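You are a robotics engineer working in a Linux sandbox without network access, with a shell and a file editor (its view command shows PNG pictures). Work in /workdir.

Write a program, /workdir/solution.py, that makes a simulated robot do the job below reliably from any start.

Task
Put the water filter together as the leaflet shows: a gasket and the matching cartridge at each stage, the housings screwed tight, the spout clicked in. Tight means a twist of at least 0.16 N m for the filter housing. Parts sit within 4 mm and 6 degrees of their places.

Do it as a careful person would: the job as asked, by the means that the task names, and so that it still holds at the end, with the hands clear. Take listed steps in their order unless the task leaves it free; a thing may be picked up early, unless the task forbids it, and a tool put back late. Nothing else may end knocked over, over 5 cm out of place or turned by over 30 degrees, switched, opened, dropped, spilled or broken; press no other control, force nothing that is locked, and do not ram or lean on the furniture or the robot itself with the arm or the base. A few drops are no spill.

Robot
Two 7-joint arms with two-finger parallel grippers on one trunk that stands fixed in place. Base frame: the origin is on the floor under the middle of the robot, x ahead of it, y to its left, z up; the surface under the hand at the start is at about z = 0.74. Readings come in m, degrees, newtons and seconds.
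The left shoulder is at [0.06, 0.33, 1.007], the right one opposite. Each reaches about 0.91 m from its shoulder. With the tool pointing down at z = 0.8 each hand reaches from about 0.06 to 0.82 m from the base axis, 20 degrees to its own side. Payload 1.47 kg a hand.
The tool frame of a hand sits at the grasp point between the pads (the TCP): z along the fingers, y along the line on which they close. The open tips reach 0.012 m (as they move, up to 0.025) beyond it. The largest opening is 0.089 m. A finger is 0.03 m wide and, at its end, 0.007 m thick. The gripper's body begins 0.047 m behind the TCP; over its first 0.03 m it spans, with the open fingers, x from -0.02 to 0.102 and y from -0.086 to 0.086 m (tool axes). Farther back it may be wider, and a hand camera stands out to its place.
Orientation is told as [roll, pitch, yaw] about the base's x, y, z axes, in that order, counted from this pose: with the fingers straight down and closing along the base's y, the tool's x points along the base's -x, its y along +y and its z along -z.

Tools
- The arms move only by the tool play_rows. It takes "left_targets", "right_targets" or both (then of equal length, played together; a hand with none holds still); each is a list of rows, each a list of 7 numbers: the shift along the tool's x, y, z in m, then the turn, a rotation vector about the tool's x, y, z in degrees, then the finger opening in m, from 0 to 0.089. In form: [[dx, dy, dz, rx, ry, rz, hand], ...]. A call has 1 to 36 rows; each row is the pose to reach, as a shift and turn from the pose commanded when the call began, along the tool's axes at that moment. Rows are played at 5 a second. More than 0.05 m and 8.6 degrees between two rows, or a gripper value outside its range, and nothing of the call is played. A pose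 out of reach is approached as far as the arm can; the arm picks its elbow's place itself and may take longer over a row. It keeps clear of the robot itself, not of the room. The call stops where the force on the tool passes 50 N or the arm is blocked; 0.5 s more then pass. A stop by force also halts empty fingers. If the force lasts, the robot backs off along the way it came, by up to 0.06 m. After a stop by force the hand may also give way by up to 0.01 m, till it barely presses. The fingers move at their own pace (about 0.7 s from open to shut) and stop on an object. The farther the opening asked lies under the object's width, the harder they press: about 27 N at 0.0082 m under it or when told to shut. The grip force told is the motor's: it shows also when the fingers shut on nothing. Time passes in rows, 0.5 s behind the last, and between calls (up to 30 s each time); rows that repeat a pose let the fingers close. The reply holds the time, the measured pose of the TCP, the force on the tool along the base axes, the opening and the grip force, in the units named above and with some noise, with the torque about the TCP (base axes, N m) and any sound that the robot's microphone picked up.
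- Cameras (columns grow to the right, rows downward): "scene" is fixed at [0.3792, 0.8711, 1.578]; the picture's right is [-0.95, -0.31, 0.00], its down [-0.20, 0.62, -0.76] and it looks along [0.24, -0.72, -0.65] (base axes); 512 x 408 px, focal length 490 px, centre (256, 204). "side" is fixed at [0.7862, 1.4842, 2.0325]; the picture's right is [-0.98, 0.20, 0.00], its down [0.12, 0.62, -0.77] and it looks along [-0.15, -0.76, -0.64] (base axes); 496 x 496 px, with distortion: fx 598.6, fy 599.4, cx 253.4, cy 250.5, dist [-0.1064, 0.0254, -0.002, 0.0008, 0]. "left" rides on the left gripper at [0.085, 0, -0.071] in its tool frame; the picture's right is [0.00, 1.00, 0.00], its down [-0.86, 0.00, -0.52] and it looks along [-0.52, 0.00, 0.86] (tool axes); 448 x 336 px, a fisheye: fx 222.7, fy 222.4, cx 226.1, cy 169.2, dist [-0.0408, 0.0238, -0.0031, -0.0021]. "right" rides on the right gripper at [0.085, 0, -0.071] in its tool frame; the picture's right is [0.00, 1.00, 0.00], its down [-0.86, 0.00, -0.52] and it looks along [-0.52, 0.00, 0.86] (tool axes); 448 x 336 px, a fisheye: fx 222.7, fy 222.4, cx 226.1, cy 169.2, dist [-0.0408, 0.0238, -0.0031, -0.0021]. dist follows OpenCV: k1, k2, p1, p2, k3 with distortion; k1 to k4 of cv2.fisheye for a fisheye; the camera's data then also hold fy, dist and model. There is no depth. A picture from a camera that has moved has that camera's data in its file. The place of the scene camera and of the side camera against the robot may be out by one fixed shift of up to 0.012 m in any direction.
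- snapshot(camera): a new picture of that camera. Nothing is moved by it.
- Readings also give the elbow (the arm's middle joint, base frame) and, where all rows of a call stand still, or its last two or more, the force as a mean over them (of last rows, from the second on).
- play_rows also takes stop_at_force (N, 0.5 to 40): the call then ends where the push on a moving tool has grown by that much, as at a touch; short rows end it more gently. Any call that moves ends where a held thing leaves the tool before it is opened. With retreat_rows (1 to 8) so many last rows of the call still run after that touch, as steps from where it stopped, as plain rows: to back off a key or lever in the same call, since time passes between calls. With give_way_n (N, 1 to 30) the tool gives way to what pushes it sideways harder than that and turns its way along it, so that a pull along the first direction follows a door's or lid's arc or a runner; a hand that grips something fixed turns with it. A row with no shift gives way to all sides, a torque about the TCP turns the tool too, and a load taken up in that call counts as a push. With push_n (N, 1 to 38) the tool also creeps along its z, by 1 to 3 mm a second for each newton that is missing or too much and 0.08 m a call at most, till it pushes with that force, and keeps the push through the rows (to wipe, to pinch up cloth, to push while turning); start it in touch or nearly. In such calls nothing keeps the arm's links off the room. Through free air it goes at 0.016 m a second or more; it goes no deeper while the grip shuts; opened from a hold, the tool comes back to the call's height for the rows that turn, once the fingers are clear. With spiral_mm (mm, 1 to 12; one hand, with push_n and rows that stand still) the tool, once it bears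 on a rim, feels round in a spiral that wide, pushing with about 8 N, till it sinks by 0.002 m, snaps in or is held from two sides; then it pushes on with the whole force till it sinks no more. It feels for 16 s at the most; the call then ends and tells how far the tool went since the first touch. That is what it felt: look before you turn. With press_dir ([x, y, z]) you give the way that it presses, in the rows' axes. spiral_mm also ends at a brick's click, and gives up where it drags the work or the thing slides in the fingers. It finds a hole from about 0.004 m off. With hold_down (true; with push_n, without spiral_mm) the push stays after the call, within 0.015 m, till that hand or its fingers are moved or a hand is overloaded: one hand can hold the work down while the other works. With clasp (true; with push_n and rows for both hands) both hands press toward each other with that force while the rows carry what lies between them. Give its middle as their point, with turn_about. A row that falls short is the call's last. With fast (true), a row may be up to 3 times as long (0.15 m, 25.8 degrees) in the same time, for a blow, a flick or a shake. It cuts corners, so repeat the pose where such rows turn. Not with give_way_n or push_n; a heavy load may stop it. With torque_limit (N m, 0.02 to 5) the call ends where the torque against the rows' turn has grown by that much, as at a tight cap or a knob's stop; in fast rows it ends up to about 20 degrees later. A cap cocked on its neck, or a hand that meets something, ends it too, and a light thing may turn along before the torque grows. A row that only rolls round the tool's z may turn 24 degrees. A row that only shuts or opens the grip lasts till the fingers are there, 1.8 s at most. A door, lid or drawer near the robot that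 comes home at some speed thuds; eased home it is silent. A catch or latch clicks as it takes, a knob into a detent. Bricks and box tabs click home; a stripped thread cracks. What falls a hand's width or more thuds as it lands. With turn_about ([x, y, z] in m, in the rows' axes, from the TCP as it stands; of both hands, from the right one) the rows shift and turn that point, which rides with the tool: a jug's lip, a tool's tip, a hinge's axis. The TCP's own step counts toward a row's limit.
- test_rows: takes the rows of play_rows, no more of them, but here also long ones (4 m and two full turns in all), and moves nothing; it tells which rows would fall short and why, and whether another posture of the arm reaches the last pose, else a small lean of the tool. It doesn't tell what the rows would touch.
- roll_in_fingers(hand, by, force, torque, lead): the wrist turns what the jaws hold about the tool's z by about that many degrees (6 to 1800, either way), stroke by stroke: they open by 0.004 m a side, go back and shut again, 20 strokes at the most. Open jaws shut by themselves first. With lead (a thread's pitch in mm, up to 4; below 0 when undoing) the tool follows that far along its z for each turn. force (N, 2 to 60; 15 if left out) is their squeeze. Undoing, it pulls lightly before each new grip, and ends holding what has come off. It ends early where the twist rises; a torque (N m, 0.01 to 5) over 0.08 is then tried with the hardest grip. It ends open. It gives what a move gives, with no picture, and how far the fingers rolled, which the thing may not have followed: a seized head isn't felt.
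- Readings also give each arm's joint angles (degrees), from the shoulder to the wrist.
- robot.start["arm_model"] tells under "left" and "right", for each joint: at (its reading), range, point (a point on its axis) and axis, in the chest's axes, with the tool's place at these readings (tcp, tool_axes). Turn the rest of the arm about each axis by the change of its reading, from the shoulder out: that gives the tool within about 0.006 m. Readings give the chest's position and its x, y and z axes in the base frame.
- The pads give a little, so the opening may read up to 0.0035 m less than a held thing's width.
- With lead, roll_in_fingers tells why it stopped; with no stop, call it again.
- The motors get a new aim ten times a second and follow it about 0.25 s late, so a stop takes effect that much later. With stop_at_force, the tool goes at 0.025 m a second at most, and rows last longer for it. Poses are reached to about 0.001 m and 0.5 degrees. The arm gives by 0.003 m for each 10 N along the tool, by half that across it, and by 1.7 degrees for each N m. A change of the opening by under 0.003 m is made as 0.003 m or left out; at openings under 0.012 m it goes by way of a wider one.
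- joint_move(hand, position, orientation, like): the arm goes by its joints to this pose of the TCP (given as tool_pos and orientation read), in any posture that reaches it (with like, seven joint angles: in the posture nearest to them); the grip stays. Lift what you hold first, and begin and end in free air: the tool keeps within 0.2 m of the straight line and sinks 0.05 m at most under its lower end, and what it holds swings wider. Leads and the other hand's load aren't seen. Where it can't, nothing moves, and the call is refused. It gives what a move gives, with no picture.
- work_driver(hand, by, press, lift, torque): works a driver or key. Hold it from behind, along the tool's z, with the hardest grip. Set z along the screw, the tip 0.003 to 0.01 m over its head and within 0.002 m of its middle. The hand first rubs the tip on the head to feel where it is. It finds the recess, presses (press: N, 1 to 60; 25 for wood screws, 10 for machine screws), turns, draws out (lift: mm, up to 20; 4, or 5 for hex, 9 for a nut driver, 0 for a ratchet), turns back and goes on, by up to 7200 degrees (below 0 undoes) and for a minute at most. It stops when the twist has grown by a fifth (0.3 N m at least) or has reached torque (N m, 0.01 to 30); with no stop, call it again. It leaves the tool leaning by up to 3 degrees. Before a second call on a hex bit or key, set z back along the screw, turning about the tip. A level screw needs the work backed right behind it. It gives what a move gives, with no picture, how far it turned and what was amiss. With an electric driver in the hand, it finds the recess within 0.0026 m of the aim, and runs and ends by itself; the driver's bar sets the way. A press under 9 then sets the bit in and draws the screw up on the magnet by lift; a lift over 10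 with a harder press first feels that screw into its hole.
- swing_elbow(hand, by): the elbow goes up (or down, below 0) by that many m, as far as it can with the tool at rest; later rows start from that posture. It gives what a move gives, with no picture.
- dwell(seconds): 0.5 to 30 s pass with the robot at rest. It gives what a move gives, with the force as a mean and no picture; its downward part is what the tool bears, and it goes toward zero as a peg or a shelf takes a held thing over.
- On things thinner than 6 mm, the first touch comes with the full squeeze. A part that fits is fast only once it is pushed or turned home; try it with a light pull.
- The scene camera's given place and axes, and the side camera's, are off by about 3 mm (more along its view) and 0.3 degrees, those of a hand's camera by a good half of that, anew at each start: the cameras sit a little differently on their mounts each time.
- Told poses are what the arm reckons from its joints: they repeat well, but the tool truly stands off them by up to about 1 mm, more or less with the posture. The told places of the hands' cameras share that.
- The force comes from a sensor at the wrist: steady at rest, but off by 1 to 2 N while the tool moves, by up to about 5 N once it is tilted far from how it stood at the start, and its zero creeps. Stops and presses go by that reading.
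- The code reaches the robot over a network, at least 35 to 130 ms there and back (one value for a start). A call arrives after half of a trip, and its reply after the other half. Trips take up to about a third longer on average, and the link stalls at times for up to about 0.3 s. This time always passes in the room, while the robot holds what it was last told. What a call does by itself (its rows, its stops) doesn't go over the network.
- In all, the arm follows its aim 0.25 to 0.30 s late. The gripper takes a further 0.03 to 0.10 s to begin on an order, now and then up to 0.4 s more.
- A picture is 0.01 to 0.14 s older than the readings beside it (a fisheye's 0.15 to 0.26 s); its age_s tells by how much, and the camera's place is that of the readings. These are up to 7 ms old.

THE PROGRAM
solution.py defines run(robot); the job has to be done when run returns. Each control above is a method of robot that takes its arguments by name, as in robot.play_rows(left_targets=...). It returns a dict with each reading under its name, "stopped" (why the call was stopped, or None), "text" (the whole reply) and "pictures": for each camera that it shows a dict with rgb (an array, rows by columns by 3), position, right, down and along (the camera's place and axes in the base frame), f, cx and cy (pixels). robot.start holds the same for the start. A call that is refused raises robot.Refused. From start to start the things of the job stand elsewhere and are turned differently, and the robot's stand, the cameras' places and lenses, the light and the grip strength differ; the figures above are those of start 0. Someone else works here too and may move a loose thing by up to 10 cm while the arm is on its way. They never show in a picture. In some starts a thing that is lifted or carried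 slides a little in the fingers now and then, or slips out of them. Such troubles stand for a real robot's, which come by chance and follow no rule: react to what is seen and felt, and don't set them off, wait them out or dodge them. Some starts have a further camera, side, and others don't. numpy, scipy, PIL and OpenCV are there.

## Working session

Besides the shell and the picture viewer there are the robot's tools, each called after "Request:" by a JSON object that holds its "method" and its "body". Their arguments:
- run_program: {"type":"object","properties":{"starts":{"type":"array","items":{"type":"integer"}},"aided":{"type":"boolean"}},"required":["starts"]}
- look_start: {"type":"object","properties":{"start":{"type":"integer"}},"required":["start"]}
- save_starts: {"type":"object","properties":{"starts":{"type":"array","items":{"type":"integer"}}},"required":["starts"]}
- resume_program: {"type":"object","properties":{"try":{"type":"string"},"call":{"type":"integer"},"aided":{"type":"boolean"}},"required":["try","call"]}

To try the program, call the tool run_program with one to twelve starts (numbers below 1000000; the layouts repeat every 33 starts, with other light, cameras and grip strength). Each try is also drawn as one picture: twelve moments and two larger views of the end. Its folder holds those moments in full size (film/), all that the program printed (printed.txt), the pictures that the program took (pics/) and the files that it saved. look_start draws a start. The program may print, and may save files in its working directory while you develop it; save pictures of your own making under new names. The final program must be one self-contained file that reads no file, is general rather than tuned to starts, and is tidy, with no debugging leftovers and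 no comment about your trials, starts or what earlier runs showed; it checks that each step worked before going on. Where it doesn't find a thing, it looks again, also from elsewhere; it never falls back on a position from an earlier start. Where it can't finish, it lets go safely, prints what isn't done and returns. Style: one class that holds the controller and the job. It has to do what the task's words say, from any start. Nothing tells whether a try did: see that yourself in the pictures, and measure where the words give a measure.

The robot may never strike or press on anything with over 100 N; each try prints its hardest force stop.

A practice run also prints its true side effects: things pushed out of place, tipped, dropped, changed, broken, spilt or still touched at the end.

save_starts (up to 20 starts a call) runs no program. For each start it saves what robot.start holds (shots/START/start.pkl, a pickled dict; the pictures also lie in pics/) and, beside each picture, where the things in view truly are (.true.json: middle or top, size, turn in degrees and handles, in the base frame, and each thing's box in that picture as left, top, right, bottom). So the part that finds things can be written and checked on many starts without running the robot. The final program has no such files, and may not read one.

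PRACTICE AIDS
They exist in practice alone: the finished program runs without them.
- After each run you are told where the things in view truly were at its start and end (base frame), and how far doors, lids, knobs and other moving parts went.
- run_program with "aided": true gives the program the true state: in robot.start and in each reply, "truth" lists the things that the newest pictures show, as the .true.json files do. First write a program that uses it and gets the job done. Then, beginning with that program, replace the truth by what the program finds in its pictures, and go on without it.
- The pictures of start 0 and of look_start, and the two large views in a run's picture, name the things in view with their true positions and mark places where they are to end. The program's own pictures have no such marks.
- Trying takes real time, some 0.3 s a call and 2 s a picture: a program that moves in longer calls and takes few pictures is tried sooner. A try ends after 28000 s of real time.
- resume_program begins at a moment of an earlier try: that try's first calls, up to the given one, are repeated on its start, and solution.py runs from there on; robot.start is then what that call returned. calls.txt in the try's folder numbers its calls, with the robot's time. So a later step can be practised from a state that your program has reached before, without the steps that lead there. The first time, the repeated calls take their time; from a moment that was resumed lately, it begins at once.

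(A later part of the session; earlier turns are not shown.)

```bash
cd /workdir && wc -l src/*.py && cat src/a_head.py src/b_vision.py
```

```text
  236 src/a_head.py
  335 src/b_vision.py
  293 src/c_motion.py
  237 src/d_seeing.py
  239 src/e_handling.py
  208 src/f_job.py
 1548 total
"""Puts the three-stage water filter together: gaskets, cartridges, housings, spout.

Lengths are in metres and angles in degrees, in the robot's base frame. A pose is a pair
(position, 3x3 matrix whose columns are the tool's axes).
"""
from contextlib import suppress
from functools import cache
from itertools import product
from types import SimpleNamespace

import cv2
import numpy as np
from scipy.ndimage import gaussian_filter1d
from scipy.spatial.transform import Rotation

UP = np.array([0.0, 0.0, 1.0])
FINGERS_DOWN = np.diag([-1.0, 1.0, -1.0])
HANDS = ("left", "right")

# The arms.
SHOULDER = {"left": np.array([0.06, 0.33, 1.007]), "right": np.array([0.06, -0.33, 1.007])}
PARKING = {"left": np.array([0.38, 0.48, 1.04]), "right": np.array([0.36, -0.42, 1.04])}
WRIST_LENGTH, WRIST_OFFSET, WRIST_BULGE, WRIST_RADIUS = 0.247, 0.076, 0.07, 0.045
MAX_STRETCH, ARM_GIVE = 0.636, 0.0006
WIDE_OPEN, CAMERA_PLACE = 0.089, np.array([0.085, 0.0, -0.071])

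# The table and the base. The base's own frame has x to its back and y to its left.
TABLE, TRAY_FLOOR, RIB_TOP = 0.74, 0.744, 0.753
TABLE_FRONT, TABLE_HALF_WIDTH, LEAFLET_FOOT = 0.44, 0.565, 0.84
BASE_HALF = np.array([0.045, 0.1625])
BASE_TOP, BOSS_TOP, SPIGOT_TOP, SOCKET_TOP = 0.773, 0.787, 0.805, 0.789
STAGES, SOCKET = (0.118, 0.030, -0.058), -0.133
TRAY_HALF, SPOUT_HOLDER = np.array([0.085, 0.135]), np.array([-0.050, 0.044, 0.003])
WOOD = np.array([165.0, 107.0, 59.0])

# The parts: radius and length.
CARTRIDGES = ("sediment", "carbon", "mineral")
SIZE = {"gasket": (0.0275, 0.004), "housing": (0.029, 0.121), "spout": (0.009, 0.187),
        **dict.fromkeys(CARTRIDGES, (0.0175, 0.095))}
ARCH_RADIUS, ARCH_HEIGHT, TUBE_RADIUS = 0.030, 0.152, 0.0046
COUNT = {"tray": 2, "housing": 3, "gasket": 3, **dict.fromkeys(CARTRIDGES, 1), "spout": 1}

# The height of a part's foot: where it hovers over its place, and where it comes to rest there.
HEIGHTS = {"gasket": (0.835, BASE_TOP), "housing": (0.906, 0.7835), "spout": (0.815, 0.7735),
           **dict.fromkeys(CARTRIDGES, (0.832, BOSS_TOP))}
TIGHT_TORQUE, THREAD_PITCH, THREAD_ANGLE = 0.25, 2, 1060

# The fingers' opening round a part, the opening asked to hold it, and its width between them.
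OPENINGS = {"gasket": (0.063, 0.032, 0.033), "housing": (0.075, 0.04, 0.056), "spout": (0.04, 0.0, 0.009),
            **dict.fromkeys(CARTRIDGES, (0.048, 0.02, 0.035))}

# Ways to hold a part: how far under its top, how far the fingers lean from its axis, and from which sides.
ALL_ROUND = range(0, 360, 15)
TOP_LEANS = (0, 10, -10, 18, -18, 25, -25)
SIDE_HOLDS = [(drop, way * lean, ALL_ROUND) for way in (1, -1)
              for drop, lean in ((0.025, 45), (0.03, 60), (0.04, 75), (0.04, 90), (0.06, 90), (0.06, 105))]
HOLDS = {"gasket": [(0.002, lean, ALL_ROUND) for lean in range(0, 21, 4)],
         "housing": [(0.012, lean, ALL_ROUND) for lean in TOP_LEANS] + SIDE_HOLDS,
         "spout": [(0.015, lean, (0, 180)) for lean in TOP_LEANS[:3]]
         + [(0.085, way * lean, (0, 90, 180, 270)) for way in (1, -1) for lean in (60, 75, 90, 105)],
         **dict.fromkeys(CARTRIDGES, [(0.005, lean, ALL_ROUND) for lean in TOP_LEANS] + SIDE_HOLDS)}


def other(hand):
    return HANDS[1 - HANDS.index(hand)]


def side_of(hand):
    return 1 if hand == "left" else -1


def unit(v):
    v = np.asarray(v, float)
    return v / (np.linalg.norm(v, axis=-1, keepdims=True) + 1e-12)


def heading(yaw):
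    """The level direction at this yaw."""
    a = np.radians(yaw)
    return np.stack([np.cos(a), np.sin(a), np.zeros_like(a)], -1)


def bearing(v):
    return float(np.degrees(np.arctan2(v[1], v[0])))


def turn(axis, angle):
    return Rotation.from_rotvec(unit(axis) * angle, degrees=True).as_matrix()


def turn_between(a, b):
    """The least turn that takes direction a to direction b."""
    axis = np.cross(a, b)
    return turn(axis, np.degrees(np.arctan2(np.linalg.norm(axis), a @ b)))


def angle_between(a, b):
    return float(np.degrees(np.arccos(np.clip(unit(a) @ unit(b), -1, 1))))


def tool_frame(yaw, lean=0.0):
    """Fingers down with the camera behind them, facing `yaw`; the tips lean ahead by `lean`."""
    return Rotation.from_euler("yz", [-lean, yaw], degrees=True).as_matrix() @ FINGERS_DOWN


def at_height(p, z):
    return np.array([p[0], p[1], z])


def tip_reach(gap):
    """How far the fingertips stand beyond the TCP at this opening."""
    return float(np.interp(gap, [0.035, 0.055, 0.07, 0.089], [0.025, 0.022, 0.019, 0.0124]))


def lattice(xs, ys, zs, radius):
    """Spheres (x, y, z, radius) on a lattice."""
    return np.array([(x, y, z, radius) for x in xs for y in ys for z in zs])


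def gripper_spheres(gap):
    """The gripper and its camera as spheres in the tool frame."""
    tip, half = tip_reach(gap), gap / 2
    knuckle = np.array([0, np.interp(gap, [0, 0.04, 0.066, 0.089], [0.042, 0.060, 0.071, 0.078]),
                        tip - np.interp(gap, [0.04, 0.089], [0.075, 0.082]), 0.010])
    across = (-0.0115, -0.004, 0.004, 0.0115)
    side = np.vstack([
        lattice(across, [half + 0.004], [tip - 0.004], 0.0042),
        lattice((-0.008, 0, 0.008), [half + 0.0075], tip - np.linspace(0.015, 0.05, 5), 0.008),
        np.linspace([0, half + 0.008, tip - 0.048, 0.010], knuckle, 5),
        np.linspace(knuckle, [0, 0.045, -0.085, 0.010], 3)])
    body = [lattice((-0.008, 0.017), np.linspace(-0.038, 0.038, 5), (-0.062, -0.08), 0.016),
            lattice([0], (-0.02, 0.02), (-0.105, -0.135), 0.036),
            lattice([-0.038], [0], (-0.095, -0.115), 0.022),
            lattice([0], [0], (-0.165, -0.2, -0.24, -0.275), WRIST_RADIUS),
            np.linspace([0.093, 0, -0.083, 0.021], [0.045, 0, -0.118, 0.010], 4)]
    return np.vstack([side, side * [1, -1, 1, 1], *body])


def spout_line(count=20):
    """The middle line of the spout's tube: foot at the origin, arch towards -x."""
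    a = np.linspace(0, np.pi, count)
    arch = np.stack([ARCH_RADIUS * (np.cos(a) - 1), 0 * a, ARCH_HEIGHT + ARCH_RADIUS * np.sin(a)], -1)
    return np.vstack([np.linspace([0, 0, 0.055], arch[0], count, endpoint=False), arch,
                      np.linspace(arch[-1], arch[-1] - 0.016 * UP, count // 4 + 1)[1:]])


def new_part(kind, foot, axes=None):
    """A part: the middle of its lower end, and its own axes with z along its length."""
    return SimpleNamespace(kind=kind, foot=np.array(foot, float), axes=np.eye(3) if axes is None else axes)


def along(part, distance):
    return part.foot + distance * part.axes[:, 2]


def middle(part):
    return along(part, SIZE[part.kind][1] / 2 if part.kind in SIZE else 0.0)


def lean_of(part):
    return angle_between(part.axes[:, 2], UP)


def part_spheres(part):
    """The part as spheres."""
    radius, length = SIZE[part.kind]
    if part.kind == "spout":
        local = np.vstack([np.c_[spout_line(12), np.full(27, TUBE_RADIUS + 0.001)],
                           lattice([0], [0], (0.005, 0.012), TUBE_RADIUS),
                           lattice([0], [0], (0.022, 0.034, 0.046), radius)])
    else:
        small = min(0.007, length / 2)
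        ring = heading(np.arange(0, 360, 30)) * (radius - small)
        levels = np.linspace(small, length - small, 1 + int(length / 0.015))
        local = np.vstack([np.c_[ring + z * UP, np.full(len(ring), small)] for z in levels])
    return np.c_[part.foot + local[:, :3] @ part.axes.T, local[:, 3]]


def prism_distance(plan, z, low, high):
    """The distance to an upright prism, given the distance to its ground plan."""
    tall = np.maximum(low - z, z - high)
    return np.hypot(np.maximum(plan, 0), np.maximum(tall, 0)) + np.minimum(np.maximum(plan, tall), 0)


def prisms_of(thing, x, y, z):
    """The thing as upright prisms in its own frame: (distance to the ground plan, lowest and highest level)."""
    if thing.kind == "base":
        stage = np.min([np.hypot(x, y - at) for at in STAGES], 0)
        return [(np.maximum(abs(x) - BASE_HALF[0], abs(y) - BASE_HALF[1]), 0, BASE_TOP - TABLE),
                (stage - 0.022, 0, BOSS_TOP - TABLE), (stage - 0.006, 0, SPIGOT_TOP - TABLE),
                (np.hypot(x, y - SOCKET) - 0.012, 0, SOCKET_TOP - TABLE)]
    if thing.kind == "tray":
        plan = np.maximum(abs(x) - TRAY_HALF[0], abs(y) - TRAY_HALF[1])
        ribs = np.maximum(abs(x + 0.043) - 0.03, abs(np.minimum(abs(y), abs(abs(y) - 0.088)) - 0.012) - 0.002)
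        return [(plan, 0, TRAY_FLOOR - TABLE), (np.minimum(abs(plan + 0.002) - 0.002, ribs), 0, RIB_TOP - TABLE)]
    if thing.kind == "spout":
        arch = np.hypot(np.hypot(x + ARCH_RADIUS, np.maximum(z - ARCH_HEIGHT, 0)) - ARCH_RADIUS, y)
        return [(arch - TUBE_RADIUS, 0.13, 1), (np.hypot(x, y) - TUBE_RADIUS, 0, ARCH_HEIGHT),
                (np.hypot(x, y) - 0.012, 0, 0.052)]
    if thing.kind == "cap":
        return [(np.hypot(x, y) - 0.0265, 0.105, 0.119)]
    if thing.kind == "gasket":
        return [(abs(np.hypot(x, y) - 0.025) - 0.0025, 0, SIZE["gasket"][1])]
    return [(np.hypot(x, y) - SIZE[thing.kind][0], 0, SIZE[thing.kind][1])]


def local_coordinates(thing, points):
    return np.moveaxis((points - thing.foot) @ thing.axes, -1, 0)


def distance_to(thing, points):
    """The distance from each point to the thing; below zero inside it."""
    x, y, z = local_coordinates(thing, points)
    return np.min([prism_distance(plan, z, low, high) for plan, low, high in prisms_of(thing, x, y, z)], 0)


def pose_of(part):
    return part.foot, part.axes


def chained(outer, inner):
    """The pose `inner`, which is given in the frame `outer`, told in that frame's own parent."""
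    return outer[0] + outer[1] @ inner[0], outer[1] @ inner[1]


def inverse(pose):
    return -pose[1].T @ pose[0], pose[1].T


def moved(part, pose):
    return new_part(part.kind, *chained(pose, pose_of(part)))


def handiest(choices):
    """The possible ones among (effort, choice) pairs, from the least effort on."""
    return [choice for effort, choice in sorted(choices, key=lambda entry: entry[0]) if effort < np.inf]

# ---------------------------------------------------------------------- outlines
# A shape is a table of edge points: place, tangent, the two faces that meet there, and rounding.

def edge_table(points, tangents, front, back, radius):
    columns = np.broadcast_arrays(points, tangents, front, back)
    return np.hstack([*columns, np.full((len(points), 1), radius)])


def crease(points, one, two, radius=0.0):
    return np.vstack([edge_table(points, np.cross(a, b), a, b, radius) for a, b in ((one, two), (two, one))])


def tube(line, radius):
    tangents = unit(np.gradient(line, axis=0))
    return np.vstack([edge_table(line, way * tangents, 0.0, 0.0, radius) for way in (1, -1)])


def frame_shape(half, z, face, rounding=0.0):
    """The four level edges of a box's top or bottom face."""
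    tables = []
    for out in heading(np.arange(0, 360, 90.0)):
        side = np.cross(UP, out)
        span = abs(side[:2]) @ half - 0.006
        line = out * (abs(out[:2]) @ half - rounding) + np.outer(np.linspace(-span, span, int(span / 0.005)), side)
        tables.append(crease(line + z * UP - rounding * face, out, face, rounding))
    return np.vstack(tables)


def drum_shape(radius, low, high):
    out = heading(np.arange(0, 360, 12.0))
    line = np.outer(np.linspace(low + 0.003, high - 0.003, 2 + int((high - low) / 0.007)), UP)
    return np.vstack([tube(line, radius), crease(radius * out + low * UP, out, -UP),
                      crease(radius * out + high * UP, out, UP)])


def rim_shape(radius, z, face, near_side=False):
    """The round edge of a level face, wherever that face shows; or only where the wall under it shows too."""
    out = heading(np.arange(0, 360, 12.0))
    return edge_table(abs(radius) * out + z * UP, np.sign(radius) * np.cross(face, out), face, -out * near_side, 0.0)


SHAPES = {"base": frame_shape(BASE_HALF, BASE_TOP - TABLE, UP, 0.004),
          "tray": np.vstack([frame_shape(TRAY_HALF, RIB_TOP - TABLE, UP), frame_shape(TRAY_HALF, 0, -UP)]),
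          "gasket": tube(0.0254 * heading(np.arange(0, 360, 10.0)) + 0.0023 * UP, 0.0031),
          "spout": np.vstack([tube(spout_line(), TUBE_RADIUS), drum_shape(0.009, 0.015, 0.052),
                              tube(np.linspace(0.002 * UP, 0.011 * UP, 4), TUBE_RADIUS)]),
          "housing": np.vstack([drum_shape(0.0286, 0.103, 0.118), rim_shape(0.026, 0.1205, UP, near_side=True),
                                drum_shape(0.029, 0.001, 0.0145), rim_shape(-0.0235, 0.0145, UP),
                                rim_shape(-0.0235, 0.001, -UP)]),
          **dict.fromkeys(CARTRIDGES, np.vstack([drum_shape(0.0186, 0.001, 0.095),
                                                 rim_shape(0.0187, 0.095, UP, near_side=True)]))}

# The colour map of each kind, and for some the mix of red, green and blue in which they outshine what is round them.
COLOUR = {"base": "white", "tray": "green", "gasket": "red", "housing": "white", "spout": "chrome",
          "sediment": "white", "carbon": "black", "mineral": "blue"}
MIX = {"base": (0, 0, 1), "tray": (-1, 1, 0), "gasket": (0.5, -1.25, 0)}

# What proves a thing to be there: in a search, the least share of its outline with an edge on it and the least
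# contrast; in a look at where it should be, the least score.
PROOF = {"base": (0.4, 0.2, 0.4), "tray": (0.4, 0.2, 0.4), "gasket": (0.5, 0.4, 0.55),
         "housing": (0.48, 0.24, 0.46), "spout": (0.22, 0.38, 0.55),
         "sediment": (0.55, 0.35, 0.56), "carbon": (0.55, 0.35, 0.7), "mineral": (0.55, 0.35, 0.7)}


def outline(shape, foot, axes, eye):
    """The edge points, the way out of the silhouette at each, and whether each is on the silhouette.

    `foot` and `axes` may hold many poses at once.
    """
    points, tangents, front, back, radius = shape[:, :3], shape[:, 3:6], shape[:, 6:9], shape[:, 9:12], shape[:, 12:]
    rays = points - (eye - foot)[..., None, :] @ axes
    shown = ((rays * front).sum(-1) <= 0) & ((rays * back).sum(-1) >= 0)
    out = np.cross(rays, tangents)
    distance = np.sqrt((out ** 2).sum(-1, keepdims=True)) + 1e-9
    out /= distance
    sine = np.minimum(radius / distance, 0.7)
    points = points + radius * (np.sqrt(1 - sine ** 2) * out - sine * np.cross(tangents, out))
    to_base = np.swapaxes(axes, -1, -2)
    return foot[..., None, :] + points @ to_base, out @ to_base, shown & (distance[..., 0] > 2 * radius[:, 0])


# ---------------------------------------------------------------------- pictures

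def ramp(x, zero, one):
    return np.clip((x - zero) / (one - zero), 0, 1)


def chroma(rgb):
    red, green, blue = np.log(cv2.GaussianBlur(rgb, (0, 0), 0.6) + 4).transpose(2, 0, 1)
    return red - green, blue - green


def balanced(rgb):
    """The picture with exposure and colour cast evened out on the table's wood."""
    rgb = rgb.astype(np.float32)
    red, blue = chroma(rgb)
    wood = (abs(red - 0.43) < 0.2) & (abs(blue + 0.58) < 0.17)
    return rgb * np.float32(WOOD / np.median(rgb[wood], 0)) if wood.sum() > 1000 else rgb


def colour_maps(rgb):
    red, blue = chroma(rgb)
    light = rgb.max(-1)
    green = ramp(red, 0.2, 0.08) * ramp(blue, -0.08, -0.16) * ramp(red + blue, -0.1, -0.24) * ramp(light, 210, 180)
    smooth = cv2.GaussianBlur(rgb, (0, 0), 0.8)
    detail = np.linalg.norm(cv2.morphologyEx(smooth, cv2.MORPH_GRADIENT, np.ones((3, 3))), axis=-1)
    plain = np.maximum(green, ramp(red - blue, 0.55, 0.8))
    pale = ramp(rgb[..., 2], 85, 125) * ramp(abs(red - 0.11), 0.25, 0.15) * ramp(blue, -0.42, -0.3)
    grey = ramp(red + blue, -0.22, -0.1) * ramp(red, 0.45, 0.3) * ramp(blue - red, 0.5, 0.3)
    return {"green": green, "white": pale * (1 - green), "black": grey * ramp(light, 110, 78),
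            "red": ramp(red + blue, 0.15, 0.35) * ramp(red, 0.4, 0.6), "blue": ramp(blue - red, 0.25, 0.55),
            "chrome": ramp(cv2.GaussianBlur(detail * (1 - plain), (0, 0), 1.2), 6, 24)}


def project(view, points):
    local = (points - view.eye) @ view.axes
    off_axis = np.hypot(local[..., 0], local[..., 1]) + 1e-9
    angle = np.minimum(np.arctan2(off_axis, local[..., 2]), 1.5)
    bent = angle * np.polyval([*view.lens[::-1], 1], angle * angle)
    return local[..., :2] * (bent / off_axis)[..., None] * view.focal + view.centre


def sample(image, pixels):
    """The image's values at these places; 0 outside it."""
    flat = pixels.reshape(-1, 2).astype(np.float32)
    padded = np.resize(flat, (len(flat) // 1024 + 1, 1024, 2))
    values = cv2.remap(image, padded, None, cv2.INTER_LINEAR)
    return values.reshape(-1, *image.shape[2:])[:len(flat)].reshape(pixels.shape[:-1] + image.shape[2:])


def new_view(picture, pose, gap):
    """A picture of a hand's fisheye, with a mask of the pixels that the gripper leaves free."""
    rgb = balanced(picture["rgb"])
    view = SimpleNamespace(pose=pose, rgb=rgb, maps=colour_maps(rgb), eye=np.array(picture["position"], float),
                           axes=np.array([picture["right"], picture["down"], picture["along"]], float).T,
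                           focal=np.array([picture["f"], picture.get("fy", picture["f"])]),
                           centre=np.array([picture["cx"], picture["cy"]]) - 0.5, lens=list(picture["dist"])[:4])
    view.free = np.zeros(rgb.shape[:2], np.float32)
    cv2.circle(view.free[2:-2, 2:-2], tuple(int(v) - 2 for v in view.centre), int(0.97 * view.focal[0]), 1, -1)
    mask_gripper(view, pose, gap)
    return view


def mask_gripper(view, pose, gap):
    for corners in gripper_blocks(gap):
        hull = cv2.convexHull(project(view, pose[0] + corners @ pose[1].T).round().astype(np.int32))
        cv2.fillConvexPoly(view.free, hull, 0)
        cv2.polylines(view.free, [hull], True, 0, 4)


def gripper_blocks(gap):
    """Convex blocks in the tool frame that cover the fingers and the palm."""
    tip, half = tip_reach(gap), gap / 2
    knuckle = np.interp(gap, [0, 0.04, 0.066, 0.089], [0.052, 0.070, 0.081, 0.088])
    blocks = [list(product((-0.03, 0.031), np.linspace(-0.056, 0.056, 7), (-0.047, -0.06)))]
    for side in (1, -1):
        root = list(product((-0.016, 0.016), side * np.array([half - 0.001, half + 0.018]), [tip - 0.046]))
        blocks.append(root + list(product((-0.016, 0.016), side * np.array([half - 0.001, half + 0.008]), [tip])))
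        blocks.append(root + list(product((-0.012, 0.012), side * np.array([0.03, knuckle]), (tip - 0.07, -0.075))))
    return [np.array(block) for block in blocks]


def remount(view, change):
    """Shifts and turns the camera on its hand by a small change, told in the tool's axes."""
    frame = view.pose[1]
    view.eye = view.eye + frame @ change[:3]
    view.axes = Rotation.from_rotvec(frame @ change[3:]).as_matrix() @ view.axes


def in_sight(view, points, others):
    """How far each point is in the picture, clear of the gripper and not behind one of the other things."""
    way = points[:, None] + np.arange(0.004, 0.16, 0.005)[:, None] * unit(view.eye - points)[:, None]
    clear = np.all([(distance_to(thing, way) > 0).all(1) for thing in others], 0)
    return clear & (sample(view.free, project(view, points)) > 0.99)


def silhouette(part, view, others):
    """The points of the part's outline that are in sight, the way out at each, and their share of the whole."""
    points, out, shown = outline(SHAPES[part.kind], part.foot, part.axes, view.eye)
    seen = in_sight(view, points[shown], others)
    if part.kind == "housing":
        seen &= in_sight(view, points[shown], [new_part("cap", *pose_of(part))])
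    return points[shown][seen], out[shown][seen], seen.sum() / (len(seen) + 1)


def find_edges(view, mix, points, out, reach):
    """Looks `reach` pixels to both sides of each point for the edge.

    Gives the size of a pixel there, the edge's offset in pixels, and how much it is to be trusted.
    """
    pixels = project(view, points)
    across = project(view, points + 1e-4 * out) - pixels
    pixel_size = 1e-4 / np.linalg.norm(across, axis=-1)
    steps = np.arange(-reach - 1, reach + 1.1, 0.5)
    lines = pixels[:, None] + steps[:, None] * unit(across)[:, None]
    profile = gaussian_filter1d(sample(view.rgb, lines), 1.0, axis=1)
    slope = profile[:, :-2] - profile[:, 2:]
    slope = np.linalg.norm(slope, axis=-1) if mix is None else slope @ mix
    steps, rows = steps[1:-1], np.arange(len(points))
    best = 1 + np.argmax((slope * (1 - 0.6 * (steps / reach) ** 2))[:, 1:-1], 1)
    before, peak, after = (slope[rows, best + k] for k in (-1, 0, 1))
    offset = steps[best] + np.clip(0.25 * (after - before) / np.maximum(2 * peak - before - after, 1e-3), -0.5, 0.5)
    free = sample(view.free, lines[rows, best + 1]) * sample(view.free, pixels)
    return pixel_size, offset, ramp(peak, 3, 12) * (free > 0.99)


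def refine(part, views, spread, reaches=(5, 3, 2, 2), others=(), frame=np.eye(3), camera_spread=0.0):
    """Moves the part until its outline lies on the edges in the views.

    `spread` tells how far it may be off: along the axes of `frame`, and round them in degrees.
    With a `camera_spread` the camera's mounting is fitted too, and its change is returned.
    """
    spread = np.r_[spread[:3], np.radians(spread[3:]), 0.3, camera_spread * np.repeat([0.002, 0.004], 3)] + 1e-9
    total = np.zeros(13)
    for reach in reaches:
        pivot, lines = middle(part), []
        for view in views:
            (points, out, _), tool = silhouette(part, view, others), view.pose[1]
            if len(points):
                pixel_size, offset, trust = find_edges(view, MIX.get(part.kind), points, out, reach)
                effects = np.c_[out @ frame, np.cross(points - pivot, out) @ frame, pixel_size,
                                -out @ tool, -np.cross(points - view.eye, out) @ tool] / pixel_size[:, None]
                lines.append(np.c_[effects * spread, offset, trust])
        if not lines:
            break
        effects, offset, trust = np.split(np.vstack(lines), [13, 14], axis=1)
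        miss = offset
        for tolerance in np.geomspace(reach, 0.15 * reach, 6):
            weighted = effects * trust / (1 + (miss / tolerance) ** 2) ** 2
            step = np.linalg.solve(weighted.T @ effects + np.eye(13), (weighted * offset).sum(0) - total)
            miss = offset - effects @ step[:, None]
        total = (total + step) * (np.arange(13) != 6)
        step *= spread
        swing = Rotation.from_rotvec(frame @ step[3:6]).as_matrix()
        part.foot, part.axes = pivot + frame @ step[:3] + swing @ (part.foot - pivot), swing @ part.axes
        for view in views if camera_spread else ():
            remount(view, step[7:])
    return (total * spread)[7:]


def evidence(part, views, others=()):
    """How well the views bear the part out.

    Gives the share of its outline that is in sight, the share of that with an edge right on it,
    and how sharply the part's colour ends there.
    """
    colour, mix = COLOUR[part.kind], MIX.get(part.kind)
    shares, scores = [], [np.zeros((1, 2))]
    for view in views:
        points, out, share = silhouette(part, view, others)
        shares.append(share)
        if len(points):
            _, offset, trust = find_edges(view, mix, points, out, 2)
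            inner = sample(view.maps[colour], project(view, points - 0.0025 * out))
            outer = sample(view.maps[colour], project(view, points + 0.005 * out))
            scores.append(np.c_[trust * (abs(offset) < 1), inner - outer])
    return (max(shares), *np.vstack(scores).mean(0))


def score_of(part, views, others):
    share, edges, contrast = evidence(part, views, others)
    return (edges + contrast / 2) * (share > 0.15)


def best_fit(parts, views, spread, others, frame=np.eye(3)):
    """Fits each guess to the views and gives the one that explains the most; the first is the likeliest beforehand."""
    def merit(part):
        refine(part, views, spread, (5, 3, 2, 2), others, frame)
        share, edges, contrast = evidence(part, views, others)
        return share * (edges + contrast / 2 - 0.2 + 0.05 * (part is parts[0]))

    return max(parts, key=merit)


def resting_poses(kind):
    """The ways in which a thing can rest on the table or in a tray: (height of its foot, axes)."""
    yaws = [turn(UP, yaw) for yaw in np.arange(0, 360, 7.5)]
    if kind in ("base", "tray"):
        return [(TABLE, turn(UP, yaw)) for yaw in np.arange(-48, 49, 3) * (1 if kind == "base" else 1.9)]
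    if kind == "gasket":
        return [(z, np.eye(3)) for z in (RIB_TOP, TRAY_FLOOR - 0.002, BASE_TOP)]
    if kind == "spout":
        on_its_side = [(height, turn([way, 0, 0], tilt)) for way in (1, -1)
                       for height, tilt in ((0.008, 90), (0.022, 96), (0.036, 100), (0.05, 105), (0.005, 80))]
        on_its_nozzle = [(height, turn([0, -1, 0], tilt)) for height, tilt in ((0.054, 86), (0.038, 79))]
        return [(TABLE + height, yaw @ axes) for yaw in yaws for height, axes in on_its_side + on_its_nozzle]
    lying = [(TRAY_FLOOR - 0.001 + SIZE[kind][0], yaw @ turn([0, -1, 0], 90)) for yaw in yaws]
    return [(TRAY_FLOOR - 0.001, np.eye(3))] + lying[:48 if kind == "housing" else 24]


def guesses(kind, views, low, high, step=0.004):
    """Resting poses between two corners of the table, from the one that fits the views best on down."""
    xs, ys = (np.arange(a - 0.14, b + 0.14, step) for a, b in zip(low, high))
    grid = np.stack([*np.meshgrid(xs, ys, indexing="ij"), np.zeros((len(xs), len(ys)))], -1)
    eye = np.mean([view.eye for view in views], 0) - at_height((np.array(low) + high) / 2, 0)

    @cache
    def plane(level):
        pixels = [project(view, grid + level * step * UP) for view in views]
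        free = [sample(view.free, p) for view, p in zip(views, pixels)]
        seen = sum(sample(view.maps[COLOUR[kind]], p) * f for view, p, f in zip(views, pixels, free))
        return seen / np.maximum(sum(free), min(2, len(views)))

    found = []
    for z, axes in resting_poses(kind):
        centre = at_height(middle(new_part(kind, z * UP, axes)), 0)
        points, out, shown = outline(SHAPES[kind], z * UP - centre, axes, eye)
        score = np.zeros(grid.shape[:2], np.float32)
        for depth, sign in ((-0.003, 1), (0.007, -1)):
            for i, j, level in ((points + depth * out)[shown] / step).round().astype(int):
                score += sign * np.roll(plane(level), (-i, -j), (0, 1))
        score *= ((grid[..., :2] >= low) & (grid[..., :2] <= high)).all(-1) / shown.sum()
        peaks = (score == cv2.dilate(score, np.ones((7, 7)))) & (score > 0.1)
        found += [(s, new_part(kind, p + z * UP - centre, axes)) for s, p in zip(score[peaks], grid[peaks])]
    return sorted(found, key=lambda entry: -entry[0])


def ribbing(housing, views, height):
    """How strongly the housing's band at this height shows the cap's 22 ribs."""
    strengths = [0.0]
    for view in views:
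        angles = bearing((view.eye - along(housing, height)) @ housing.axes) + np.arange(-50, 51, 2.0)
        pixels = project(view, along(housing, height) + 0.0285 * heading(angles) @ housing.axes.T)
        if sample(view.free, pixels).min() > 0.99:
            shade = np.log(sample(view.rgb, pixels).mean(-1) + 4)
            ripple = np.clip(shade - gaussian_filter1d(shade, 4), -0.03, 0.03)
            strengths.append(abs(ripple @ np.exp(22j * np.radians(angles))))
    return sum(strengths) / max(1, len(strengths) - 1)


def has_cap_at_foot(housing, views):
    """Whether a lying housing has been taken for the wrong way round."""
    return ribbing(housing, views, 0.009) > ribbing(housing, views, 0.112)
```

```bash
cd /workdir && cat src/c_motion.py
```

```text
class FilterAssembler:
    """The controller of both arms, what they see, and the job."""

    def __init__(self, robot):
        self.robot = robot
        self.readings = dict(robot.start)
        self.aim = {hand: self.pose(hand) for hand in HANDS}
        self.opening = {hand: WIDE_OPEN for hand in HANDS}
        self.load = {hand: None for hand in HANDS}
        self.mounting = {hand: np.zeros(6) for hand in HANDS}
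        self.table_middle = 0.0
        self.base = None
        self.loose = []
        self.fitted = []
        self.cartridges = CARTRIDGES
        self.last_seen = np.zeros(3)
        self.rolled = dict.fromkeys(STAGES, 0.0)
        self.setbacks = []
        self.heard = ""

    # ------------------------------------------------------------------ readings and rows

    def pose(self, hand):
        angles = Rotation.from_euler("xyz", self.readings[hand + "_orientation"], degrees=True)
        return np.array(self.readings[hand + "_tool_pos"], float), angles.as_matrix() @ FINGERS_DOWN

    def gap(self, hand):
        return self.readings[hand + "_finger_gap"]

    def joints(self, hand):
        return self.readings[hand + "_joint angles"]

    def held(self, hand):
        """The hand's load where it is now."""
        return moved(self.load[hand], self.pose(hand))

    def command(self, name, **arguments):
        reply = getattr(self.robot, name)(**arguments)
        self.readings.update(reply)
        self.heard += str(reply.get("heard", ""))
        return reply

    def rows(self, hand, poses):
        start, axes = self.aim[hand]
        rows, last = [], np.zeros(3)
        for p, frame in poses:
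            swing = Rotation.from_matrix(axes.T @ frame).as_rotvec(degrees=True)
            last = min((swing, swing - 360 * unit(swing)), key=lambda v: np.linalg.norm(v - last))
            rows.append([*map(float, axes.T @ (p - start)), *map(float, last), float(self.opening[hand])])
        return rows

    def follow(self, hand, poses, **options):
        """Plays the poses as rows. The reply tells under "arrived" whether the last one was reached."""
        while True:
            rows = self.rows(hand, poses[:36])
            count = next((i for i, row in enumerate(rows) if np.linalg.norm(row[3:6]) > 165), len(rows))
            reply = self.command("play_rows", **{hand + "_targets": rows[:count]}, **options)
            self.aim[hand], poses = poses[count - 1], poses[count:]
            reply["arrived"] = not reply["stopped"] and self.lag(hand) < 4
            if reply["stopped"] or "push_n" in options or self.lag(hand) > 1.5:
                self.aim[hand] = self.pose(hand)
            self.check_load(hand)
            if reply["stopped"] and (not options or self.load[hand] and "held thing left" in reply["stopped"]):
                raise RuntimeError(f"the {hand} arm was stopped: {reply['stopped']}")
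            if not poses or not reply["arrived"]:
                return reply

    def grips(self, hand):
        return self.readings[hand + "_finger_force"] > 0.9 and self.gap(hand) > 0.004

    def check_load(self, hand):
        part = self.load[hand]
        if part and not self.grips(hand):
            self.command("dwell", seconds=1.0)
            if not self.grips(hand):
                self.last_seen, self.load[hand] = self.held(hand).foot, None
                raise RuntimeError(f"the {part.kind} slipped out of the fingers")

    def lag(self, hand):
        """How far the tool stands from its aim, in millimetres or in degrees."""
        (p, frame), (aim, aim_frame) = self.pose(hand), self.aim[hand]
        return max(1000 * np.linalg.norm(p - aim), np.degrees(Rotation.from_matrix(frame.T @ aim_frame).magnitude()))

    def glide(self, hand, p=None, frame=None, step=0.03, rest=0, **options):
        """A short straight move, then `rest` rows standing still."""
        start, axes = self.aim[hand]
        shift = np.zeros(3) if p is None else p - start
        swing = np.zeros(3) if frame is None else Rotation.from_matrix(axes.T @ frame).as_rotvec()
        count = int(max(1, np.ceil(np.linalg.norm(shift) / step), np.ceil(np.degrees(np.linalg.norm(swing)) / 7)))
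        poses = [(start + shift * t, axes @ Rotation.from_rotvec(swing * t).as_matrix())
                 for t in np.arange(1, count + 1) / count]
        return self.follow(hand, poses + poses[-1:] * rest, **options)

    def shift(self, hand, by, **options):
        return self.glide(hand, self.aim[hand][0] + by, **options)

    def settle(self, hand, p, frame):
        """Goes to a pose nearby, and makes up for what the arm misses it by."""
        self.glide(hand, p, frame, step=0.015, rest=2)
        for _ in range(3):
            miss = p - self.pose(hand)[0]
            if np.linalg.norm(miss) < 0.0003:
                break
            self.shift(hand, miss, rest=2)

    def set_fingers(self, hand, opening, rest=2):
        self.opening[hand] = opening
        return self.glide(hand, rest=rest)

    def down(self, hand):
        """The way down in the tool's axes."""
        return [float(v) for v in -self.aim[hand][1][2]]

    # ------------------------------------------------------------------ reach and room

    @staticmethod
    def wrist(hand, p, fingers):
        """How far the arm is stretched, and the way from the tool's axis to the wrist joint."""
        arm = p - WRIST_LENGTH * fingers - SHOULDER[hand]
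        inward = unit(np.cross(np.cross(UP, arm), fingers))
        return np.linalg.norm(arm + WRIST_OFFSET * inward, axis=-1), inward

    @staticmethod
    def crosswise(hand, p, fingers):
        """How far the fingers point across the arm's plane; at 1 the wrist locks."""
        return abs((unit(np.cross(UP, p - WRIST_LENGTH * fingers - SHOULDER[hand])) * fingers).sum(-1))

    def reaches(self, hand, p, frame):
        return self.wrist(hand, p, frame[:, 2])[0] <= MAX_STRETCH

    def twist(self, hand, p, frame):
        """The roll of the tool against the arm; the last joint has its stops near 0 and 360."""
        inward = self.wrist(hand, p, frame[:, 2])[1]
        return np.degrees(np.arctan2(-np.cross(inward, frame[:, 0]) @ frame[:, 2], inward @ frame[:, 0])) % 360

    def twist_now(self, hand):
        twist = self.twist(hand, *self.aim[hand])
        by_joint = 180 + self.joints(hand)[6] * side_of(hand)
        return twist + 360 * round((by_joint - twist) / 360)

    def clearance(self, hand, poses, spheres, ignore=None):
        """The least room at each pose round these spheres, which ride with the tool, and round the wrist joint."""
        places, frames = (np.array(column) for column in zip(*poses))
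        fingers = frames[:, :, 2]
        inward = self.wrist(hand, places, fingers)[1]
        joint = places - WRIST_LENGTH * fingers + WRIST_OFFSET * inward
        wrist = np.stack([joint, joint + WRIST_BULGE * side_of(hand) * np.cross(fingers, inward)], 1)
        points = np.hstack([places[:, None] + spheres[:, :3] @ frames.transpose(0, 2, 1), wrist])
        return (self.room(points, ignore) - np.r_[spheres[:, 3], WRIST_RADIUS, WRIST_RADIUS]).min(1)

    def bulk(self, hand):
        """The gripper and its load as spheres."""
        if self.load[hand]:
            return np.vstack([gripper_spheres(self.gap(hand)), part_spheres(self.load[hand])])
        return gripper_spheres(self.opening[hand])

    def room(self, points, ignore=None):
        """The distance from each point to the table, the leaflet, the fridge or the nearest known thing."""
        x, y, z = np.moveaxis(points - [0, self.table_middle, 0], -1, 0)
        furniture = [prism_distance(TABLE_FRONT - x, z, 0, TABLE),
                     prism_distance(np.maximum(LEAFLET_FOOT + 0.01 - x, abs(y) - 0.35), z, 0, TABLE + 0.27),
                     prism_distance(np.maximum(TABLE_FRONT + 0.07 - x, y + TABLE_HALF_WIDTH + 0.01), z, 0, 2)]
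        return np.min(furniture + [distance_to(thing, points) for thing in self.things(ignore)], 0)

    def things(self, but=None):
        """Everything that is known to stand on the table."""
        fitted = [moved(part, pose_of(self.base)) for part in self.fitted if part is not but]
        return [thing for thing in (self.base, *self.loose) if thing and thing is not but] + fitted

    def on_base(self, y, z, x=0.0):
        return self.base.foot + self.base.axes @ [x, y, z - TABLE]

    def seat(self, kind, y):
        """A part as it sits in its place on the base."""
        return new_part(kind, self.on_base(y, HEIGHTS[kind][1]), self.base.axes)

    # ------------------------------------------------------------------ travelling

    def leg(self, hand, start, end, step, angle_step):
        """Evenly spaced poses from one (position, finger direction, twist) to another."""
        def poses_at(shares):
            p, fingers, twist = (a + (b - a) * shares[:, None] for a, b in zip(start, end))
            fingers = unit(fingers)
            inward = self.wrist(hand, p, fingers)[1]
            x = np.cos(np.radians(twist)) * inward - np.sin(np.radians(twist)) * np.cross(fingers, inward)
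            return p, np.stack([x, np.cross(fingers, x), fingers], -1)

        shares = np.linspace(0, 1, 61)
        p, frames = poses_at(shares)
        turns = np.degrees(Rotation.from_matrix(frames[:-1].transpose(0, 2, 1) @ frames[1:]).magnitude())
        effort = np.r_[0, np.cumsum(np.maximum(np.linalg.norm(p[1] - p[0]) / step, turns / angle_step) + 1e-9)]
        marks = np.linspace(0, effort[-1], int(np.ceil(effort[-1])) + 1)[1:]
        return list(zip(*poses_at(np.interp(marks, effort, shares))))

    def drawn_in(self, hand, p, fingers):
        """The point moved towards the shoulder until the arm reaches it."""
        while self.wrist(hand, p, fingers)[0] > MAX_STRETCH - 0.004:
            p = p + 0.005 * unit(at_height(SHOULDER[hand] - p, 0))
        return p

    def routes(self, hand, start, end, aside):
        """Ways from start to end: straight, over the top, or round by the table's front; after a step aside."""
        for way in heading(np.arange(0, 360, 45.0 if aside else 360.0)):
            out = (start[0] + aside * way, *start[1:])
            yield [start, out, end]
            for height in max(start[0][2], end[0][2]) + np.array([0, 0.02, 0.04, 0.07, 0.1, 0.14, 0.18, 0.24]):
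                first, last = [(self.drawn_in(hand, at_height(p, height), fingers), fingers, twist)
                               for p, fingers, twist in (out, end)]
                yield [start, out, first, last, end]
                before = [(np.array([min(p[0], TABLE_FRONT + 0.08), p[1], p[2]]), fingers, twist)
                          for p, fingers, twist in (first, last)]
                yield [start, out, first, *before, last, end]

    def route_is_free(self, hand, route, margin):
        """Whether the route is in reach and keeps the margin; near its ends, a share of the room that there is."""
        bulk = self.bulk(hand)
        ends = [self.clearance(hand, self.leg(hand, stop, stop, 1, 1), bulk)[0] for stop in (route[0], route[-1])]
        if ends[1] < 0:
            return False
        for a, b in zip(route, route[1:]):
            poses = self.leg(hand, a, b, 0.012, 5)
            places, fingers = np.array([p for p, _ in poses]), np.array([frame[:, 2] for _, frame in poses])
            needed = np.full(len(poses), margin)
            for stop, room in zip((route[0], route[-1]), ends):
                sideways = np.linalg.norm((places - stop[0])[:, :2], axis=1)
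                needed = np.minimum(needed, min(0.6 * room, room - 0.001) + 0.2 * np.maximum(sideways - 0.02, 0))
            if (self.wrist(hand, places, fingers)[0].max() > MAX_STRETCH + 0.004
                    or self.crosswise(hand, places, fingers).max() > 0.9
                    or (self.clearance(hand, poses, bulk) < needed).any()):
                return False
        return True

    def arm_can(self, hand, poses):
        picks = np.unique(np.linspace(0, len(poses) - 1, 30).round().astype(int))
        reply = self.robot.test_rows(**{hand + "_targets": self.rows(hand, [poses[i] for i in picks])})
        return "fall short" not in reply["text"]

    def travel(self, hand, p, frame):
        """Takes the tool to the pose by a way that is free and in reach. Tells whether it got there."""
        if not self.load[hand] and self.is_contorted(hand):
            self.straighten(hand)
        now = self.twist_now(hand)
        twist = self.twist(hand, p, frame)
        twists = sorted((t for t in (twist - 360, twist, twist + 360) if -10 < t < 370), key=lambda t: abs(t - now))
        start = (self.aim[hand][0], self.aim[hand][1][:, 2], now)
        manners = [(0.028, 0), (0.015, 0), (0.005, 0), (0.005, 0.045)] if self.load[hand] else [(0.015, 0), (0.005, 0)]
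        for (margin, aside), twist in product(manners, twists):
            free = (route for route in self.routes(hand, start, (p, frame[:, 2], twist), aside)
                    if self.route_is_free(hand, route, margin))
            for route, _ in zip(free, range(3)):
                poses = []
                for a, b in zip(route, route[1:]):
                    if np.linalg.norm(a[0] - b[0]) > 1e-4 or a[2] != b[2] or b is route[-1]:
                        poses += self.leg(hand, a, b, 0.032 if self.load[hand] else 0.045, 8)
                        poses.append(poses[-1])
                if self.arm_can(hand, poses):
                    return self.follow(hand, poses)["arrived"]
        return False

    def swing_to(self, hand, p, frame):
        """Goes to the pose by the joints, into the posture with the elbow on top. Only for free air."""
        side = side_of(hand)
        like = [-side * bearing(p - SHOULDER[hand]), 25, 0, 90, 0, 65, side * (self.twist(hand, p, frame) - 180)]
        angles = Rotation.from_matrix(frame @ FINGERS_DOWN).as_euler("xyz", degrees=True)
        try:
            reply = self.command("joint_move", hand=hand, position=[float(v) for v in p],
                                 orientation=[float(v) for v in angles], like=[float(v) for v in like])
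        except self.robot.Refused:
            return False
        self.aim[hand] = (p, frame)
        if reply["stopped"] or self.lag(hand) > 1:
            self.aim[hand] = self.pose(hand)
        return not reply["stopped"]

    def is_contorted(self, hand):
        """Whether the elbow or the wrist has turned over, or would on the way to pointing down."""
        _, _, upper_arm, _, forearm, wrist, _ = self.joints(hand)
        return abs(upper_arm) > 80 or abs(forearm) > 110 or wrist < 10

    def parking(self, hand):
        twist = np.clip(self.twist_now(hand), 30, 330)
        return PARKING[hand], tool_frame(bearing(PARKING[hand] - SHOULDER[hand]) + twist)

    def straighten(self, hand):
        p, frame = self.aim[hand]
        self.glide(hand, self.drawn_in(hand, at_height(p, PARKING[hand][2]), frame[:, 2]), rest=1)
        self.swing_to(hand, *self.parking(hand))

    def park(self, hand):
        if not self.load[hand] and np.linalg.norm(self.aim[hand][0] - PARKING[hand]) > 0.02:
            if not self.travel(hand, *self.parking(hand)):
                self.straighten(hand)
```

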